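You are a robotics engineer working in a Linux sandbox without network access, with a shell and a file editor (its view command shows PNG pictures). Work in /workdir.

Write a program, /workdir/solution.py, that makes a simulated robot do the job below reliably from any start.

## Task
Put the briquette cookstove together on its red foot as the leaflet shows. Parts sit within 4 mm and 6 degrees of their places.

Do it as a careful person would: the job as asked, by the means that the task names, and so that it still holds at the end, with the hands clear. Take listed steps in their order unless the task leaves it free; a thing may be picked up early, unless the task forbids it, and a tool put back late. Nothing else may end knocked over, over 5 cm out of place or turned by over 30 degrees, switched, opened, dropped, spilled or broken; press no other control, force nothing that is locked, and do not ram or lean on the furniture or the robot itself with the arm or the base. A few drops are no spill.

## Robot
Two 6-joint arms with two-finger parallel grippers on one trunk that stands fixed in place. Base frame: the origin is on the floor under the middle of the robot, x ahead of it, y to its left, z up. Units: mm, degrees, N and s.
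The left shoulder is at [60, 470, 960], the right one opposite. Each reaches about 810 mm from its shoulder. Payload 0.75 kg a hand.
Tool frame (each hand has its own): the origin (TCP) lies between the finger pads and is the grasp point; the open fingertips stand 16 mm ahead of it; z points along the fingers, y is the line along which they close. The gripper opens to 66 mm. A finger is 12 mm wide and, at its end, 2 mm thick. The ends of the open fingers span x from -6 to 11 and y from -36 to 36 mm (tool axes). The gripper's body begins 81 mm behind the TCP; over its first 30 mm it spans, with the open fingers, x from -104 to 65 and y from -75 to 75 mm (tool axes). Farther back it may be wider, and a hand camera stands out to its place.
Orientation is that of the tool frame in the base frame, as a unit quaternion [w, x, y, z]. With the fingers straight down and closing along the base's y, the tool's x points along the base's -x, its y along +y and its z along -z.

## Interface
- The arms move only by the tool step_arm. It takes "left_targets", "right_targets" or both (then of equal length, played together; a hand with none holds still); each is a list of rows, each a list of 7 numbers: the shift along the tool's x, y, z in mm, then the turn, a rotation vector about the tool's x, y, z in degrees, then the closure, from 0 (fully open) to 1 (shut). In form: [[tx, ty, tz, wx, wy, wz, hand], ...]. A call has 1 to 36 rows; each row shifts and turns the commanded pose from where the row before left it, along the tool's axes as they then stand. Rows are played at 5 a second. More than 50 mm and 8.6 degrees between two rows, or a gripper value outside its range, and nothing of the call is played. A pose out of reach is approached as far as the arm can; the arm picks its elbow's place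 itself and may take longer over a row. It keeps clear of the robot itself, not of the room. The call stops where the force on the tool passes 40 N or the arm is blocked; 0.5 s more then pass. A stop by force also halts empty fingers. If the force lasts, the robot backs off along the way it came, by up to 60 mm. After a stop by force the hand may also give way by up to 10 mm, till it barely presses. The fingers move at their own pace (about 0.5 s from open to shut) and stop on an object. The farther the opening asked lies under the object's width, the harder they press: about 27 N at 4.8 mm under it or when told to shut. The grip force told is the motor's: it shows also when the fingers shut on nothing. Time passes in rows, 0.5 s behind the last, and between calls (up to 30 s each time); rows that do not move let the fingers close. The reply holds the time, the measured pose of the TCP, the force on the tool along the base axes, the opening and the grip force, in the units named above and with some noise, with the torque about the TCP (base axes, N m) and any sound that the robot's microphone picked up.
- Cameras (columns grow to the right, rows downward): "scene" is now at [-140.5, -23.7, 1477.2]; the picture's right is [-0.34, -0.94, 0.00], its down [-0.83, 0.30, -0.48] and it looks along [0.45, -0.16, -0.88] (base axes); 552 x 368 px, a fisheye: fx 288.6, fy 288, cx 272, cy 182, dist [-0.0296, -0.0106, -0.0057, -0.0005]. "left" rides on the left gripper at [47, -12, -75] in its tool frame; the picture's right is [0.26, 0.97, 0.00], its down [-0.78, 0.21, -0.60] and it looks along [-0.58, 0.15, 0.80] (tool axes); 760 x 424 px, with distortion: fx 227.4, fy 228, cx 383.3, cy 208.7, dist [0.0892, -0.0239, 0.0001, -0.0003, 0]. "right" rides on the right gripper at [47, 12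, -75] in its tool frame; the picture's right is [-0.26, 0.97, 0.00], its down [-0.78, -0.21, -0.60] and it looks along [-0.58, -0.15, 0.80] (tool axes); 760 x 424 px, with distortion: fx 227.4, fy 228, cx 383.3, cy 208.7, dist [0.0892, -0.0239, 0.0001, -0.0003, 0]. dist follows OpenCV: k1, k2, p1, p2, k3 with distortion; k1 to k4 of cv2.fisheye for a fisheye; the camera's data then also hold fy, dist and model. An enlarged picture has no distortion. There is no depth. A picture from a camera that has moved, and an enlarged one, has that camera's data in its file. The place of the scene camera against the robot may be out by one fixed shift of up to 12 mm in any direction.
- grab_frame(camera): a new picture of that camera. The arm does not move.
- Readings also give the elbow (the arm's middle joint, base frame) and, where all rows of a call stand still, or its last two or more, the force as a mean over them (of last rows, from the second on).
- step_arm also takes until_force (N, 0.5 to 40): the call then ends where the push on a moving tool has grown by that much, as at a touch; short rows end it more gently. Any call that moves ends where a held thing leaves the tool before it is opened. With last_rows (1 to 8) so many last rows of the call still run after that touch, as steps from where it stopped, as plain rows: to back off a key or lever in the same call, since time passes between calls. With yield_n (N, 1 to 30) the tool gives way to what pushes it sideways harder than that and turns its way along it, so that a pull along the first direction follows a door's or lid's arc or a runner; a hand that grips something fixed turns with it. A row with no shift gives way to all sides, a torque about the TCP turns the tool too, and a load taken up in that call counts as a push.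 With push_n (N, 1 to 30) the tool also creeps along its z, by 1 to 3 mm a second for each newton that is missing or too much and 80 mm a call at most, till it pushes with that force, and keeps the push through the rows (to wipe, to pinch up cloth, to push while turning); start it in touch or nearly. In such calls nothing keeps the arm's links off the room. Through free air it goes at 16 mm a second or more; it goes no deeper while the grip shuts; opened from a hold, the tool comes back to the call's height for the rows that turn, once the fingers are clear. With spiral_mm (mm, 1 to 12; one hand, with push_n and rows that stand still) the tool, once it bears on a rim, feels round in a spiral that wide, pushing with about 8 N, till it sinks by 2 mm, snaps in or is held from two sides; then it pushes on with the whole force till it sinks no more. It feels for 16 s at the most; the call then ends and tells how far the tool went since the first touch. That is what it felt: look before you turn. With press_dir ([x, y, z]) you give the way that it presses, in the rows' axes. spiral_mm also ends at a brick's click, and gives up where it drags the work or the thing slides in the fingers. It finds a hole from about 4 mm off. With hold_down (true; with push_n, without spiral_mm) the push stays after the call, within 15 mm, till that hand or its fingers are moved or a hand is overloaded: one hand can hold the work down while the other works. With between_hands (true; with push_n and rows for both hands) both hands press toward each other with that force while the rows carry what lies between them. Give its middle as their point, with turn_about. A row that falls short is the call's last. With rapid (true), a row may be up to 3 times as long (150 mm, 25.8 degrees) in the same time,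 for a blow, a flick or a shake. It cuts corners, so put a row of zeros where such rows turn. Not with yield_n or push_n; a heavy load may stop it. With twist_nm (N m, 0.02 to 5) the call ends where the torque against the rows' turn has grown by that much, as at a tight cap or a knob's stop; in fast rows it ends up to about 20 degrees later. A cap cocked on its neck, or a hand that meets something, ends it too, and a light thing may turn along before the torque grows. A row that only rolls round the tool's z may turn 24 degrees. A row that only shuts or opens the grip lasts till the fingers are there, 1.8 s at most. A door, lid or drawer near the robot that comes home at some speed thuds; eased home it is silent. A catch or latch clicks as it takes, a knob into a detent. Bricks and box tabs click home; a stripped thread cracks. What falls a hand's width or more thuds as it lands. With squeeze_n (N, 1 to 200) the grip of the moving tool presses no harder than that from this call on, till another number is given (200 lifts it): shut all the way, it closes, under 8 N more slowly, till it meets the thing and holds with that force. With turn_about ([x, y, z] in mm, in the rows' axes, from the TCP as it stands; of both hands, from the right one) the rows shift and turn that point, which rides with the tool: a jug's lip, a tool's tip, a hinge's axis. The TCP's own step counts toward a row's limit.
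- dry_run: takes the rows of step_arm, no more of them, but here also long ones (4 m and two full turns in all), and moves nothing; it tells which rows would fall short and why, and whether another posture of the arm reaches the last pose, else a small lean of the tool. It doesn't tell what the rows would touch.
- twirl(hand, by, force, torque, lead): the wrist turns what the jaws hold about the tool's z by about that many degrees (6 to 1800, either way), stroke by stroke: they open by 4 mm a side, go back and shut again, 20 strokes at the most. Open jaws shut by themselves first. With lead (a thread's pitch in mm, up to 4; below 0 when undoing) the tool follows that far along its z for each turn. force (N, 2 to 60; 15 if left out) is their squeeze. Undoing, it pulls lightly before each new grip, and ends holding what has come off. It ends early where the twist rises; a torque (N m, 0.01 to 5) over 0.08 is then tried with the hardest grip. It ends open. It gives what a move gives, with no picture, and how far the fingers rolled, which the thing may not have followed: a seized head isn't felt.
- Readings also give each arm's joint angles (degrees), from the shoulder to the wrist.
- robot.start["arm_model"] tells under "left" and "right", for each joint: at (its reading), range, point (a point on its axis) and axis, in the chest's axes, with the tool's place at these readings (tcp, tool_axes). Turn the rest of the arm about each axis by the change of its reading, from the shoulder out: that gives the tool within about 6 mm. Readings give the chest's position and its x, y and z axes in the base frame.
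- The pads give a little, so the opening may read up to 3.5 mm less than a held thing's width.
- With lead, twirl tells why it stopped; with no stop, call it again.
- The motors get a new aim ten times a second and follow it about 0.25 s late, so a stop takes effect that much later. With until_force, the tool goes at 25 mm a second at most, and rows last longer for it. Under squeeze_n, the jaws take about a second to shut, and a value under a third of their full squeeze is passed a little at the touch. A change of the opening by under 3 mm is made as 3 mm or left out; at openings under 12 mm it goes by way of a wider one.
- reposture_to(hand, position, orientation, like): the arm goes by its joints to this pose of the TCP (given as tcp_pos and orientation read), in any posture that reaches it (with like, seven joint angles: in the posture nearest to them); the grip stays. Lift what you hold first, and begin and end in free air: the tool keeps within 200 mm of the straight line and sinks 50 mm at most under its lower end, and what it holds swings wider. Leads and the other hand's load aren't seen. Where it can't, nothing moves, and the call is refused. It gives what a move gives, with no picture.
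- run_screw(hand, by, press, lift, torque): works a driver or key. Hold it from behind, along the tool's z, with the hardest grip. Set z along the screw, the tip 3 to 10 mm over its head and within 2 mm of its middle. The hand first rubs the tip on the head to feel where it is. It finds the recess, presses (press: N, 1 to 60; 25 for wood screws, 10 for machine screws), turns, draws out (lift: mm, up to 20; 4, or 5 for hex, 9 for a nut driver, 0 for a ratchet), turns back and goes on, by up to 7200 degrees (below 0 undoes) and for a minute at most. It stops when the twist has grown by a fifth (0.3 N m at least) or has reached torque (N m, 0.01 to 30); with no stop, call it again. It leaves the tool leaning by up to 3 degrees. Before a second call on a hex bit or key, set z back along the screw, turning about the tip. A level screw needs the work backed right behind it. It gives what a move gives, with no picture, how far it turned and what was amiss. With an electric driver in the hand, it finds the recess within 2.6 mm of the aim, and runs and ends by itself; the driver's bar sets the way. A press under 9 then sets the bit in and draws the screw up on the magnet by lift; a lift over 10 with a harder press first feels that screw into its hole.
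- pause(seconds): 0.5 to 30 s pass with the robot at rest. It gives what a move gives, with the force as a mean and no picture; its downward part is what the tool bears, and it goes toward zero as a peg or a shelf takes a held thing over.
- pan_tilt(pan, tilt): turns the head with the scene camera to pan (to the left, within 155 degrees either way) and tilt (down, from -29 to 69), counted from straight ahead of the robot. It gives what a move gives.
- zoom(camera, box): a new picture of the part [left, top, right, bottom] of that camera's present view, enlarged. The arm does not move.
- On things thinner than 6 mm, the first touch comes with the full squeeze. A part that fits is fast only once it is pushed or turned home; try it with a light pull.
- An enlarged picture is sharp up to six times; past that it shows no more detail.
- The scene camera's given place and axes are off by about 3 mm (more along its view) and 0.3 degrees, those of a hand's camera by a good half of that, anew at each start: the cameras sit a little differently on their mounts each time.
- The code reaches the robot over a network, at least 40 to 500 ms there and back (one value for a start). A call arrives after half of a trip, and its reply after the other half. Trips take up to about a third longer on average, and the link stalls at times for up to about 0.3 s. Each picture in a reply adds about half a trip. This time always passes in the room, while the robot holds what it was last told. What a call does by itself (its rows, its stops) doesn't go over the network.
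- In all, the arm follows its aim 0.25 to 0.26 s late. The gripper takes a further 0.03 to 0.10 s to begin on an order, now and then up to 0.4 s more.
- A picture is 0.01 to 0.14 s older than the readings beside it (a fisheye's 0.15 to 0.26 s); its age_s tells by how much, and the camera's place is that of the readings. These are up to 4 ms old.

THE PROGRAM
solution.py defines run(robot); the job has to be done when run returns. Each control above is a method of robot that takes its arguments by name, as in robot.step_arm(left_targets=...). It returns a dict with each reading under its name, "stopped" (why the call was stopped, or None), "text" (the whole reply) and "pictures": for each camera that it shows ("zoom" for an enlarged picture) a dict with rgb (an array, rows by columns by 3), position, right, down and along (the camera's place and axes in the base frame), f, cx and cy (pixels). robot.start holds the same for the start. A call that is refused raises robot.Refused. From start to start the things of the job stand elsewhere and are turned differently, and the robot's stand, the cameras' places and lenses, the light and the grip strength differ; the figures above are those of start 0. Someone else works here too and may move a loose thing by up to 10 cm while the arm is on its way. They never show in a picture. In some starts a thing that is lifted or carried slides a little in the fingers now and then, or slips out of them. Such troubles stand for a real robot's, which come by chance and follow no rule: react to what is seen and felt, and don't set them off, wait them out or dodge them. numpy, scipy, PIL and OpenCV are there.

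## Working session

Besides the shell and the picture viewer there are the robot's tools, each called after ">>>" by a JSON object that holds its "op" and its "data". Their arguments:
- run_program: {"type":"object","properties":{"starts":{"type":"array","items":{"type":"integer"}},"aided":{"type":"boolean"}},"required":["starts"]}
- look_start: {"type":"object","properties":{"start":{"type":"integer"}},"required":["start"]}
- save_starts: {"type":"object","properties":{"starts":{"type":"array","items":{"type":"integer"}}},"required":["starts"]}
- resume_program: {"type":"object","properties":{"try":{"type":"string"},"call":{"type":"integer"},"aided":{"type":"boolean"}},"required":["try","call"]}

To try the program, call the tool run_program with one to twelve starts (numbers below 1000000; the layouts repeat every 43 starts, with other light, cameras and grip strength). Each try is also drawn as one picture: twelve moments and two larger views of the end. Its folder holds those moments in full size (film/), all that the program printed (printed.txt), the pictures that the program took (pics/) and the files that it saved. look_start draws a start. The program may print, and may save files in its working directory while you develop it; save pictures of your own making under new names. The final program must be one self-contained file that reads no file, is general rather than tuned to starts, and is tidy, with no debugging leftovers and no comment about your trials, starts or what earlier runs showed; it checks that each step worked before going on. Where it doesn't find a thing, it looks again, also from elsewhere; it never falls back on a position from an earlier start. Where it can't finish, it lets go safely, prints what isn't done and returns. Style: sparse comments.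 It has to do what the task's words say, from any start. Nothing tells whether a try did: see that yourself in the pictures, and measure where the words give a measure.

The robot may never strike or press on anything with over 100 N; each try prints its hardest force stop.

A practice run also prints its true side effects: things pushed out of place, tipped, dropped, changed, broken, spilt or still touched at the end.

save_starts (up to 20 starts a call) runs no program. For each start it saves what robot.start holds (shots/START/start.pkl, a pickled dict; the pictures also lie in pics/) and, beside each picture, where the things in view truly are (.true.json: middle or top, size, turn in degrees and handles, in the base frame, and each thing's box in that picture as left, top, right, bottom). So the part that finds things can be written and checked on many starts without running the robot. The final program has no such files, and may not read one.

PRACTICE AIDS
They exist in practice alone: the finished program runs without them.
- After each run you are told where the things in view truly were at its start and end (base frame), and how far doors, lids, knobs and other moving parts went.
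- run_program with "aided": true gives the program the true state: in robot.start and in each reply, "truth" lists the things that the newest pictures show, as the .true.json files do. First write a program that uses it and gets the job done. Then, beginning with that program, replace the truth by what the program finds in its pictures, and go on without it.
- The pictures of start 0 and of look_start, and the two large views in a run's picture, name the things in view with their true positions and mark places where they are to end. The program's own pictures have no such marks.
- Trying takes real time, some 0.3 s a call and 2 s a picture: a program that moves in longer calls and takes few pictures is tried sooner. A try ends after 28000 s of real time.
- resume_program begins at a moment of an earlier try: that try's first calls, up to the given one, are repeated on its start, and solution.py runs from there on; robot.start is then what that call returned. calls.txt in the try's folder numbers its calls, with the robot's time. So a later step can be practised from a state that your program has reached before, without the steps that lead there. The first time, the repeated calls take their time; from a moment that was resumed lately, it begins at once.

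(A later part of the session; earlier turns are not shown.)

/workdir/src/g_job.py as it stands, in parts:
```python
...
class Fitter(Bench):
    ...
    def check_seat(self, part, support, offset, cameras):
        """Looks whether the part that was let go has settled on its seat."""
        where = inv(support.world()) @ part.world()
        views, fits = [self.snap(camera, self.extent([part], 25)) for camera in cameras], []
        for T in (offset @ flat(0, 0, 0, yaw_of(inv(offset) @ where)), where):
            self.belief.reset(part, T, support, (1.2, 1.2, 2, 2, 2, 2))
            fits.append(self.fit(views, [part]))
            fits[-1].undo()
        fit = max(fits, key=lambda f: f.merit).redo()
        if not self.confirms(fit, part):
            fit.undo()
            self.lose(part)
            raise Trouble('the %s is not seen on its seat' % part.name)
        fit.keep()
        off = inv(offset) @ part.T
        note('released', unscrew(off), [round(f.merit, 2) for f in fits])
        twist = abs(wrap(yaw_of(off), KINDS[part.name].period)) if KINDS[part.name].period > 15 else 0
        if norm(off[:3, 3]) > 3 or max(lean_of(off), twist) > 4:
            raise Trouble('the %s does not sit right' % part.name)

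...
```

View /workdir/runs/012_start0/film.png

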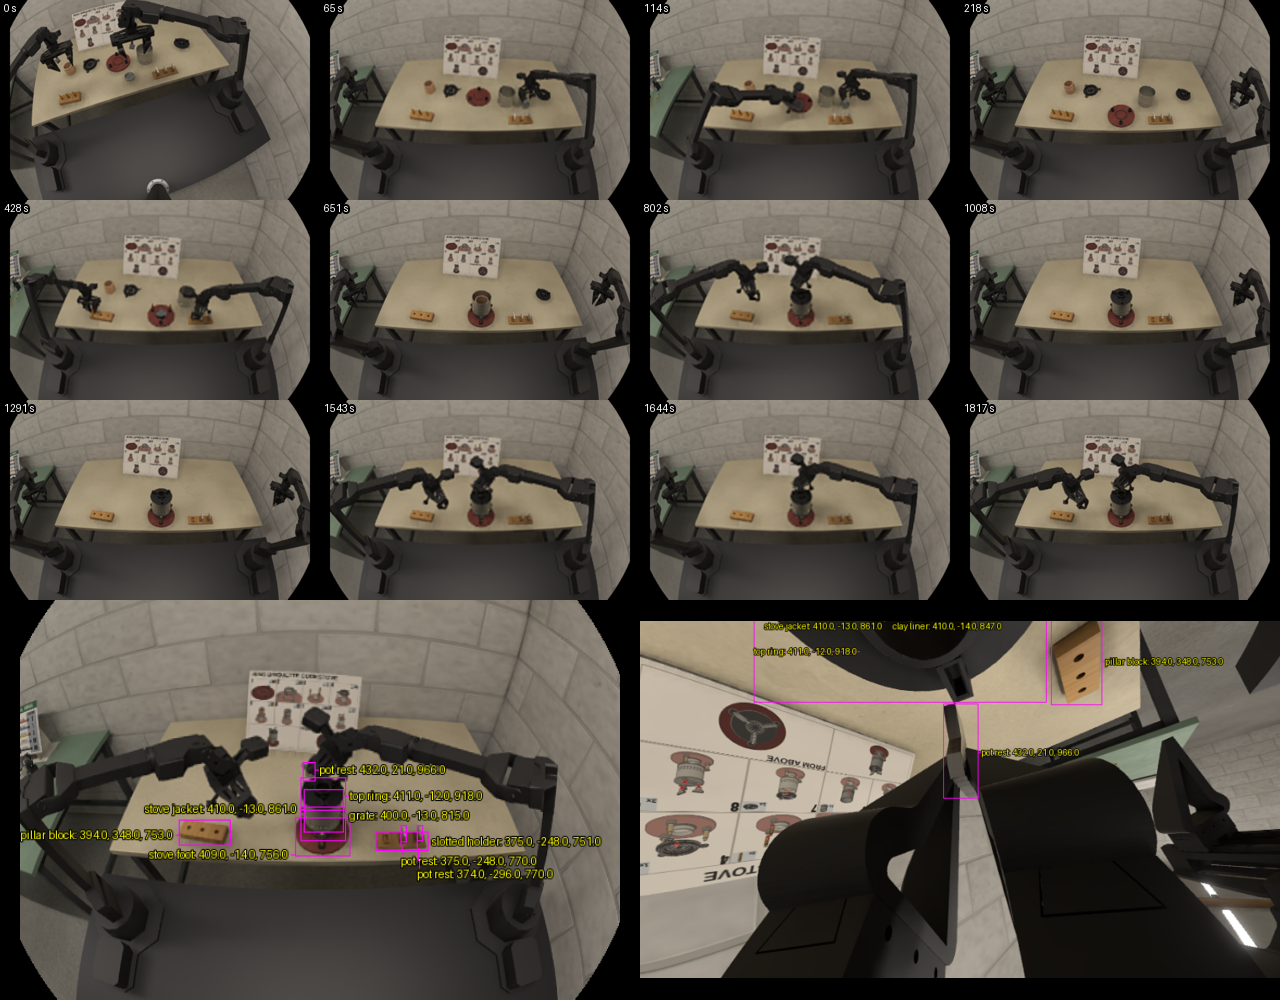

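```bash
cd /workdir && sed -i 's/\[round(f.merit, 2) for f in fits\]/np.array([100 * f.merit for f in fits])/' src/g_job.py; sed -n '13,70p;242,275p' runs/012_start0/log.txt | cut -c1-180
```

```text
 40   59    down [2.1 0.3 1.4] [-6.3 -2.8  7.5]
 44   64    look005 cup [6.7] |r 0.89/284 d0.9,0.5 all 0.90
 47   64 tow 1.39 left [-30.1  52.1   0. ] tilt 27.0
 49   72    look006 foot [35.7] |l 0.89/213 d26.7,3.0 all 0.89
 51   75    look007 foot [1.8] |l 0.88/173 d0.5,0.2 all 0.86
 54   80 at grip [-0.6  0.9  0.9]
 58   86    look008 foot [8.7, 8.7] |l 0.78/83 d7.2,7.9|s 0.93/224 d6.9,8.0 all 0.88
 58   86    towed [572.2  -4. ] 3.43 [ 0.9 -2.7 -1.6] 21.6 [15.7 -5.5 -3.9] [-0.6 -0.9  0.5 -0.5 -0.4  0. ]
 61   91    look009 foot [8.5, 8.4] |l 0.76/83 d8.4,7.1|s 0.94/190 d8.8,7.1 all 0.87
 61   91    towed [565.   -5.6] 9.74 [ 0.9 -2.3 -1.5] 21.4 [15.2 -5.9 -3.6] [-1.  -0.9  0.6 -0.6 -0.5  0.1]
 64   96    look010 foot [8.5, 8.4] |l 0.80/85 d8.3,7.1|s 0.96/165 d8.7,7.1 all 0.87
 64   96    towed [556.3  -8.6] 17.04 [ 0.6 -2.2 -1.3] 21.3 [ 9.8 -2.8 -5.1] [-1.1 -0.9  0.5 -0.6 -0.5 -0. ]
 67  102    look011 foot [8.5, 8.4] |l 0.78/83 d6.4,5.2|s 0.98/153 d6.6,5.2 all 0.88
 67  102    towed [547.4 -11. ] 24.4 [ 0.7 -2.1 -1.4] 21.2 [14.4 -7.9 -4.2] [-1.1 -0.8  0.3 -0.5 -0.2 -0.2]
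 70  108    look012 foot [8.5, 8.4] |l 0.81/83 d4.8,3.9|s 0.99/129 d5.0,4.0 all 0.89
 70  108    towed [537.9 -13.1] 31.06 [ 0.8 -1.9 -1.5] 21.2 [10.4 -4.2 -5.9] [-1.1 -0.6  0.1 -0.2 -0.1 -0.1]
 73  113    look013 foot [8.5, 8.4] |l 0.81/84 d2.5,1.8|s 0.99/104 d2.6,1.8 all 0.87
 73  113    towed [529.7 -13.7] 36.31 [ 1.  -1.6 -1.5] 21.3 [ 2.6  4.3 -1.3] [-1.2 -0.5 -0.  -0.  -0.2 -0.3]
 76  117    look014 foot [8.5, 8.4] |l 0.79/85 d0.6,0.2|s 1.00/94 d0.7,0.1 all 0.86
 76  117    towed [524.6 -15.2] 40.09 [ 1.2 -1.7 -1.1] 21.4 [1.5 8.9 2.8] [-1.4 -0.6  0.1 -0.5 -0.1  0. ]
 79  121    look015 foot [8.4, 8.4] |l 0.85/82 d0.7,0.1|s 1.00/81 d0.9,0.1 all 0.88
 79  121    towed [518.2 -15.7] 43.67 [ 1.6 -1.5 -0.9] 21.3 [ 0.3 11.5  1.7] [-1.5 -0.7  0.2 -0.4 -0.1 -0. ]
 82  124    look016 foot [8.4, 8.4] |l 0.82/80 d0.5,0.3|s 0.99/68 d0.6,0.3 all 0.86
 82  124    towed [511.1 -16.7] 47.07 [ 2.  -1.5 -0.7] 21.3 [ 2.  10.8  2.7] [-1.6 -0.8  0.3 -0.6 -0.1  0.3]
 85  128    look017 foot [8.4, 8.4] |l 0.82/79 d0.5,0.4|s 1.00/56 d0.7,0.4 all 0.87
 85  128    towed [503.9 -17.4] 49.8 [ 2.3 -1.3 -0.5] 21.3 [5.2 6.7 3.6] [-1.6 -0.9  0.3 -0.7  0.   0.6]
 88  131    look018 foot [8.4, 8.4] |l 0.80/80 d0.8,0.1|s 1.00/37 d0.8,0.1 all 0.83
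 88  131    towed [495.7 -18. ] 51.78 [ 2.6 -1.3 -0.3] 21.3 [1.6 9.3 1. ] [-1.7 -1.   0.3 -0.6 -0.1  0.4]
 91  134    look019 foot [8.4, 8.4] |l 0.81/80 d1.0,0.1|s 1.00/34 d1.0,0.0 all 0.84
 91  134    towed [485.9 -20. ] 53.77 [ 2.8 -1.2 -0.5] 21.3 [10.9 -8.3 -8.3] [-1.6 -1.2  0.5 -0.1 -0.3  0.2]
 94  137    look020 foot [8.4, 8.4] |l 0.85/79 d0.4,0.1|s 0.97/31 d0.4,0.1 all 0.84
 94  137    towed [477.2 -20.8] 54.98 [ 3.  -1.2 -0.6] 21.3 [ 9.8 -6.2 -9. ] [-1.5 -1.3  0.7  0.1 -0.5  0. ]
 97  140    look021 foot [8.4, 8.4] |l 0.86/81 d0.7,0.2|s 0.97/32 d0.7,0.2 all 0.84
 97  140    towed [469.6 -20.9] 55.78 [ 3.2 -1.2 -0.9] 21.3 [ 11.8 -11.5  -9.2] [-1.5 -1.3  0.6 -0.1 -0.3  0. ]
100  142    look022 foot [8.4, 8.4] |l 0.80/80 d0.5,0.3|s 1.00/32 d0.3,0.3 all 0.80
100  142    towed [462.3 -21.6] 56.59 [ 3.4 -1.3 -1.1] 21.3 [11.8 -8.9 -9.2] [-1.4 -1.5  0.7 -0.3 -0.4  0.4]
103  145    look023 foot [8.4, 8.4] |l 0.83/81 d0.4,0.0|s 1.00/33 d0.5,0.0 all 0.83
103  145    towed [454.7 -21.8] 56.8 [ 3.5 -1.3 -1.3] 21.3 [ 12.6 -11.3  -8.9] [-1.3 -1.5  0.7 -0.5 -0.3  0.4]
106  148    look024 foot [8.4, 8.4] |l 0.84/79 d0.7,0.1|s 1.00/33 d0.5,0.1 all 0.83
106  148    towed [447.4 -21.1] 56.93 [ 3.9 -1.3 -1.6] 21.3 [ 11.9 -13.3  -9.6] [-1.2 -1.5  0.3 -0.8  0.   0.7]
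109  150    look025 foot [8.4, 8.4] |l 0.84/79 d0.6,0.2|s 1.00/33 d0.6,0.1 all 0.82
109  150    towed [441.5 -20.7] 56.87 [ 3.9 -1.4 -1.8] 21.3 [ 11.3 -11.3 -10. ] [-1.3 -1.5  0.3 -0.5  0.1  0.3]
112  153    look026 foot [8.4, 8.4] |l 0.86/79 d0.7,0.2|s 1.00/33 d0.8,0.2 all 0.85
112  153    towed [434.8 -20.5] 57.26 [ 4.1 -1.4 -1.8] 21.3 [ 9.7 -9.8 -9.2] [-1.3 -1.5  0.4 -0.3  0.   0.3]
115  155    look027 foot [8.4, 8.4] |l 0.86/79 d0.6,0.4|s 1.00/31 d0.7,0.4 all 0.83
115  155    towed [427.8 -19.7] 57.76 [ 4.3 -1.2 -2.2] 21.3 [ 11.5 -12.8 -10.4] [-1.2 -1.5  0.1 -0.6  0.1  0.6]
120  162    look028 foot [6.1, 5.9] |l 0.87/186 d3.2,0.7|s 0.60/20 d1.5,0.8 all 0.82
123  162 plan right cup 2.26 width 58 low 7 tilt 9.0
125  167    look029 cup [6.3] |r 0.92/305 d0.3,0.3 all 0.92
128  170    look030 cup [2.8] |r 0.97/304 d0.2,0.1 all 0.97
131  175 at grip [-0.5 -0.3 -0.3]
134  179    look031 cup [5.5] |r 0.90/246 d0.8,0.3 all 0.90
134  179 held [-0.6  0.2 -0.3 -0.2  0.4  0. ] 55.8
140  196    look032 cup+foot [1.9, 5.3] |r 0.99/245 d0.2,1.1|l 0.98/247 d2.8,1.5|r 0.95/133 d1.6,0.8|l 0.89/193 d2.8,0.3 all 0.88
143  196 align [ 2.9 -2.6 34.4]
148  203    look033 cup+foot [1.8, 2.5] |r 0.98/247 d0.3,0.2|l 0.95/250 d0.4,0.4|r 0.94/140 d0.3,0.2|l 0.94/152 d0.2,0.3 all 0.92
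151  203 TROUBLE the holder has been moved
163  233    look034 cup+foot [1.8, 4.6] |r 0.95/245 d0.1,0.1|l 0.98/247 d1.7,0.7|r 0.96/133 d0.5,0.4|l 0.96/191 d1.4,0.3 all 0.90
480  638 released [ 0.8  0.2  0.4 -0.4 -0.7  0.1] [np.float64(0.93), np.float64(0.93)]
483  638 TROUBLE the ring has been moved
492  651 plan right ring 0.63 width 44 low 18 tilt 18.0
494  658    look103 ring [6.4] |r 0.96/121 d7.1,0.1 all 0.96
496  660    look104 ring [1.3] |r 0.95/107 d0.1,0.0 all 0.95
499  665 at grip [-0.1 -0.3 -0.5]
502  669    look105 ring [7.5] |r 1.00/97 d1.2,0.6 all 1.00
502  669 held [-0.6  0.7 -0.8 -0.4 -0.   0.4] 43.7
506  680    look106 ring+jacket [1.4, 3.9] |r 0.96/97 d0.1,0.1|l 0.73/122 d1.7,0.5|r 1.00/7 d2.6,0.5|l 0.92/213 d1.7,0.4 all 0.89
506  680 align [ 3.8 -3.1 44.1]
511  685    look107 ring+jacket [1.3, 2.1] |r 1.00/97 d0.1,0.0|l 0.79/135 d0.4,0.2|r 0.00/0 d0.4,0.1|l 0.93/132 d0.3,0.1 all 0.91
511  685 align [-0.4 -1.7 16.7]
515  689    look108 ring+jacket [1.3, 1.8] |r 0.95/96 d0.1,0.1|l 0.62/136 d0.4,0.1|r 0.00/0 d0.4,0.1|l 0.93/103 d0.1,0.1 all 0.85
515  689 align [-0.1  0.7  9. ]
516  692    down [-0.6  0.6  6.5] [2.6 2.7 0.6]
517  693    down [-0.2  1.   3.9] [ 1.7  3.1 -0.7]
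518  694    down [ 0.5 -0.7 -1.6] [-0.6 -0.7 -1.4]
520  694    look109 ring+jacket [6.5, 6.6] |r 0.93/98 d2.4,1.6|l 0.71/123 d2.5,1.6|r 0.00/0 d0.3,0.1|l 0.97/30 d0.2,0.0 all 0.86
520  694 align [ 1.  -0.5  1.1]
525  702    look110 ring [7.1, 6.8] |r 0.90/116 d2.6,3.9|l 0.75/144 d2.2,4.0 all 0.85
525  702    look111 ring [7.1, 6.8] |r 0.90/116 d3.3,4.0|l 0.76/144 d2.9,4.0 all 0.86
525  702 released [ 1.6  0.1 -0.4  0.2 -0.2  3.6] [np.float64(0.83), np.float64(0.84)]
528  702 plan right rest 1.54 width 6 low 24 tilt 27.0
530  712    look112 rest [5.3] |r 0.99/131 d2.4,0.1 all 0.99
533  715    look113 rest [1.2] |r 0.98/119 d0.2,0.1 all 0.99
536  721 at grip [-0.1  0.8 -0.2]
539  725    look114 rest [5.6] |r 1.00/74 d2.3,1.3 all 0.99
539  725 held [-0.6  0.6  0.4  0.1 -0.9 -0.1] 4.9
543  736    look115 rest+ring [1.9, 3.6] |r 0.95/74 d1.2,0.9|l 0.94/132 d1.8,0.8|r 1.00/51 d1.9,0.1|l 1.00/94 d1.5,0.1 all 0.95
543  736 align [-0.7 -3.3 36.7]
547  740    look116 rest+ring [1.3, 1.7] |r 0.91/75 d0.2,0.3|l 0.88/130 d0.5,0.3|r 1.00/53 d0.2,0.1|l 1.00/83 d0.2,0.0 all 0.92
547  740 align [ 1.  -0.8 22.4]
552  745    look117 rest+ring [1.2, 1.6] |r 0.95/75 d0.1,0.1|l 0.94/130 d0.3,0.1|r 1.00/51 d0.4,0.0|l 1.00/82 d0.2,0.0 all 0.97
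552  745 align [ 1.3 -0.6 17.7]
```

```bash
cd /workdir && sed -n '182,227p' runs/012_start18/log.txt | cut -c1-180; sed -n '234,246p' runs/012_start1/log.txt | cut -c1-180;  sed -n '128,171p' runs/012_start4/log.txt | cut -c1-180
```

```text
352  405 released [ 0.3 -0.4  0.1 -0.3 -0.4 -0. ] [np.float64(0.96), np.float64(0.96)]
355  405 plan left grate 1.85 width 8.3 low 7.5 tilt 27.0
357  412    look075 grate [6.2] |l 0.95/60 d2.2,0.1 all 0.95
360  414    look076 grate [1.7] |l 0.97/59 d0.2,0.1 all 0.97
363  418 at grip [-0.9 -0.7  0.3]
366  422    look077 grate [9.3] |l 1.00/44 d1.1,2.9 all 1.00
366  422 held [-1.1  0.3  0.2  0.5 -0.8  2.7] 8.6
368  432 STOPPED stopped in row 6 (left hand): the arm was blocked; the commanded pose is now the measured one
368  432 TROUBLE the left arm was stopped in row 6 (left hand): the arm was blocked; the commanded pose is now the measured one
370  434 STOPPED stopped in row 4 (left hand): the force on the tool passed its limit at 40 N (the readings are from after the stop); the commanded pose is now the measured one
370  434 TROUBLE the left arm was stopped in row 4 (left hand): the force on the tool passed its limit at 40 N (the readings are from after the stop); the commanded pose is now the
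382  458    look078 grate+foot [1.9, 4.7] |l 0.60/43 d0.6,0.6|r 0.10/92 d2.6,0.8|l 0.90/39 d1.8,0.2|r 0.95/104 d1.3,0.5 all 0.82
382  458    look079 grate+foot [19.9, 24.8] |l 0.82/44 d2.2,8.1|r 0.24/95 d4.7,7.2|l 0.89/35 d1.9,0.3|r 0.95/102 d1.3,0.7 all 0.85
382  458 TROUBLE the grate is not seen where it should be
393  485    look080 grate+foot [19.9, 20.5] |l 0.90/48 d3.0,15.2|r 0.96/95 d4.0,15.0|l 0.84/44 d1.5,0.0|r 0.76/148 d1.6,0.2 all 0.85
393  485 align [-5.5 -2.8 28.1]
393  485 TROUBLE a place is out of the left arm's reach
402  506    look081 grate [2.8] |l 0.98/53 d0.3,0.3 all 0.98
404  509    down [-0.5 -1.3  6.1] [ 2.7 -1.9 -1.2]
405  510    down [-0.7  0.6  2.6] [-8.7  2.7 -0.4]
406  511    down [0.2 0.3 2. ] [-12.7   5.    2.8]
407  512    down [ 2.4 -0.3  1.1] [ 2.3 -0.1  7.7]
408  514    down [ 2.4 -0.2  1.1] [ 9.3 -2.1  8.3]
409  515    down [ 2.3 -0.2  1.1] [0.7 1.2 6.2]
413  519    look082 grate [9.1] |l 0.97/77 d4.0,0.2 all 0.97
416  519 plan left grate 0.86 width 8.3 low 7.5 tilt 18.0
418  528    look083 grate [6.4] |l 0.99/120 d0.6,0.3 all 0.99
422  532    look084 grate [1.6] |l 1.00/110 d0.3,0.0 all 1.00
424  535 at grip [-0.2 -0.6  1.1]
427  538    look085 grate [9.3] |l 1.00/84 d0.7,0.3 all 1.00
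427  538 held [ 0.1 -0.4  1.   0.2 -0.1 -0. ] 8.1
431  548    look086 grate+foot [1.9, 4.4] |l 0.95/82 d0.1,0.2|r 0.87/84 d1.6,0.4|l 0.96/79 d1.0,0.1|r 0.93/126 d0.6,0.2 all 0.92
431  548 align [-3.3  5.4 37.1]
436  553    look087 grate+foot [1.7, 2.3] |l 0.89/76 d0.0,0.0|r 0.98/85 d0.3,0.1|l 0.91/80 d0.5,0.1|r 0.94/128 d0.1,0.0 all 0.95
436  553 align [-0.1  1.8 19.9]
442  558    look088 grate+foot [1.6, 2.3] |l 0.89/75 d0.1,0.0|r 0.99/85 d0.4,0.1|l 0.96/72 d0.4,0.1|r 0.95/131 d0.3,0.0 all 0.95
442  558 align [ 0.   1.6 15.8]
444  561    down [ 0.4  0.1 11.2] [-8.4 10.9 -2.2]
445  562    down [ 1.  -0.1  6.3] [ 3.9 -3.8 -0.4]
446  564    down [-0.7  0.8  2. ] [-10.5  13.1  -2.5]
447  565    down [ 1.2 -2.1  0.6] [ 5.7 -7.   8.1]
449  565    look089 grate+foot [7.8, 8.0] |l 0.94/62 d0.3,0.7|r 0.91/77 d0.3,0.7|l 0.88/65 d0.4,0.1|r 0.93/120 d0.2,0.0 all 0.92
449  565 align [ 1.  -0.4  0.2]
454  570    look090 grate [7.6, 7.3] |l 0.98/95 d0.5,0.1|r 0.86/95 d0.3,0.1 all 0.93
454  570    look091 grate [7.6, 7.3] |l 0.98/95 d1.4,0.2|r 0.85/95 d1.2,0.1 all 0.92
454  570 released [-0.1 -0.3  0.2 -0.  -0.1 -0.1] [np.float64(0.93), np.float64(0.92)]
456  621 released [ 0.1  0.5  0.1  0.5 -0.4 -0.3] [np.float64(0.99), np.float64(0.99)]
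459  621 plan right rest 3.27 width 42 low 28 tilt 27.0
462  635    look091 rest [5.7] |r 1.00/129 d3.6,0.1 all 0.99
465  639    look092 rest [1.3] |r 0.98/127 d0.6,0.0 all 0.99
468  645 at grip [0.1 0.5 0.1]
471  650    look093 rest [5.8] |r 0.95/129 d1.3,1.5 all 0.90
471  650 held [ 0.9  0.4 -0.7  1.4 -0.2 -0.3] 41.0
476  662    look094 rest+ring [1.6, 3.2] |r 0.66/130 d3.2,1.5|l 0.77/133 d5.8,1.3|r 0.87/85 d1.8,0.6|l 0.99/128 d1.1,0.3 all 0.83
476  662    look095 rest+ring [13.5, 17.5] |r 0.67/127 d2.1,3.3|l 0.32/122 d2.6,3.3|r 0.84/86 d0.9,0.4|l 0.95/137 d1.0,0.2 all 0.74
476  662 TROUBLE the rest is not seen where it should be
487  690    look096 rest+ring [13.6, 14.0] |r 0.99/135 d6.3,2.5|l 0.98/128 d7.5,2.7|r 0.85/88 d0.8,0.3|l 0.99/137 d1.2,0.3 all 0.92
487  690 align [ 0.3  4.7 39.4]
492  697    look097 rest+ring [1.2, 1.8] |r 0.99/135 d0.3,0.3|l 0.94/131 d0.3,0.4|r 0.80/66 d0.2,0.2|l 1.00/128 d0.1,0.1 all 0.91
242  256 released [ 0.2 -0.4 -0.1 -0.3 -0.3  0. ] [np.float64(0.97), np.float64(0.97)]
245  256 plan left pillar 0.06 width 12 low 30 tilt 0.0
247  262    look056 pillar [5.9] |l 0.90/59 d2.1,0.6 all 0.96
250  264    look057 pillar [2.0] |l 0.92/59 d0.2,0.3 all 0.95
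255  270 at grip [-0.7  0.2 -1. ]
258  274    look058 pillar [6.1] |l 1.00/30 d0.8,0.7 all 1.00
258  274 held [-0.7 -0.2 -0.9  0.6  0.1 -0. ] 10.5
262  280    look059 pillar+foot [3.3, 4.6] |l 1.00/29 d0.2,0.2|r 0.98/55 d1.1,0.2|l 0.97/66 d1.0,0.1|r 1.00/37 d0.6,0.0 all 0.92
262  280 align [ 2.7  3.  43.4]
267  284    look060 pillar+foot [2.2, 2.7] |l 1.00/29 d0.1,0.1|r 1.00/54 d0.4,0.2|l 0.95/61 d0.2,0.1|r 1.00/37 d0.2,0.1 all 0.92
267  284 align [ 1.4  2.5 28.1]
271  287    look061 pillar+foot [2.1, 2.5] |l 1.00/28 d0.1,0.1|r 1.00/54 d0.2,0.1|l 0.96/57 d0.1,0.1|r 1.00/33 d0.2,0.0 all 0.98
271  287 align [ 0.8  1.6 20.1]
275  291    down [ 0.4 -2.1 17.7] [ 2.  -5.1  2.2]
276  292    down [-0.7 -1.3 16.4] [ 2.1 -5.4  8.9]
277  293    down [-0.8 -1.2 16.2] [-5.4  5.2  5.8]
278  294    down [-0.9 -1.2 16.2] [-6.1  3.6  8.7]
280  294    look062 pillar+foot [5.7, 5.9] |l 1.00/28 d0.7,1.0|r 1.00/45 d0.2,1.1|l 0.95/59 d0.4,0.1|r 1.00/36 d0.3,0.0 all 0.99
280  294 align [ 0.2  0.4 16.7]
285  298    look063 pillar+foot [2.3, 2.8] |l 1.00/28 d0.3,0.2|r 0.98/55 d0.4,0.2|l 0.98/62 d0.4,0.1|r 1.00/36 d0.2,0.0 all 0.92
285  298 align [ 1.3  1.  30.7]
290  302    look064 pillar+foot [2.2, 2.7] |l 1.00/28 d0.1,0.2|r 1.00/54 d0.3,0.1|l 0.96/57 d0.3,0.1|r 1.00/34 d0.0,0.0 all 0.98
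290  302 align [ 1.4  1.  21.8]
294  306    down [ 1.4 -1.2 17.6] [-1.   1.7  4.9]
295  307    down [ 1.4 -1.2 17.6] [1.5 0.5 6.2]
296  308    down [ 1.4 -1.2 17.7] [-7.6 11.9  3.6]
298  308    look065 pillar+foot [5.8, 6.0] |l 1.00/29 d0.8,0.4|r 1.00/51 d0.9,0.5|l 0.98/57 d0.3,0.1|r 1.00/33 d0.1,0.0 all 0.99
298  308 align [ 2.4  1.  18.4]
303  312    look066 pillar+foot [2.4, 2.9] |l 1.00/29 d0.2,0.4|r 0.98/53 d0.2,0.4|l 0.97/61 d0.3,0.1|r 1.00/36 d0.1,0.0 all 0.92
303  312 align [ 0.7  2.  31.9]
308  316    look067 pillar+foot [2.4, 2.8] |l 1.00/29 d0.1,0.1|r 1.00/51 d0.5,0.1|l 0.97/59 d0.4,0.1|r 1.00/32 d0.2,0.0 all 0.98
308  316 align [ 1.1  1.4 19.9]
310  318    down [ 0.1 -0.3 17.8] [-1.8  5.3  1.8]
311  319    down [ 0.6 -1.2 17.6] [-1.3 -0.2  5.4]
312  320    down [-1.6 -0.3 12.5] [-3.   5.7  1.7]
313  321    down [-1.4 -0.4  8.9] [-2.1 -0.9  2.6]
314  322    down [-1.4 -0.4  4.6] [-2.8  0.4  2.1]
315  323    down [-1.1 -0.7  1.5] [-0.5 -3.7  3.6]
316  324    down [-0.9 -0.8  0.2] [-4.6  2.   6.2]
318  324    look068 pillar+foot [5.8, 6.1] |l 0.00/0 d0.6,0.8|r 1.00/17 d0.8,1.0|l 0.94/53 d0.3,0.2|r 1.00/32 d0.3,0.0 all 0.98
318  324 align [-0.3  1.   0.3]
323  329    look069 pillar [4.9, 4.6] |l 0.96/73 d1.1,0.9|r 0.97/75 d0.9,1.1 all 0.97
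323  329    look070 pillar [4.9, 4.6] |l 0.96/73 d0.4,0.6|r 0.97/75 d0.3,0.7 all 0.97
323  329 released [-1.   0.7  0.3  1.   1.   0. ] [np.float64(0.97), np.float64(0.97)]
```

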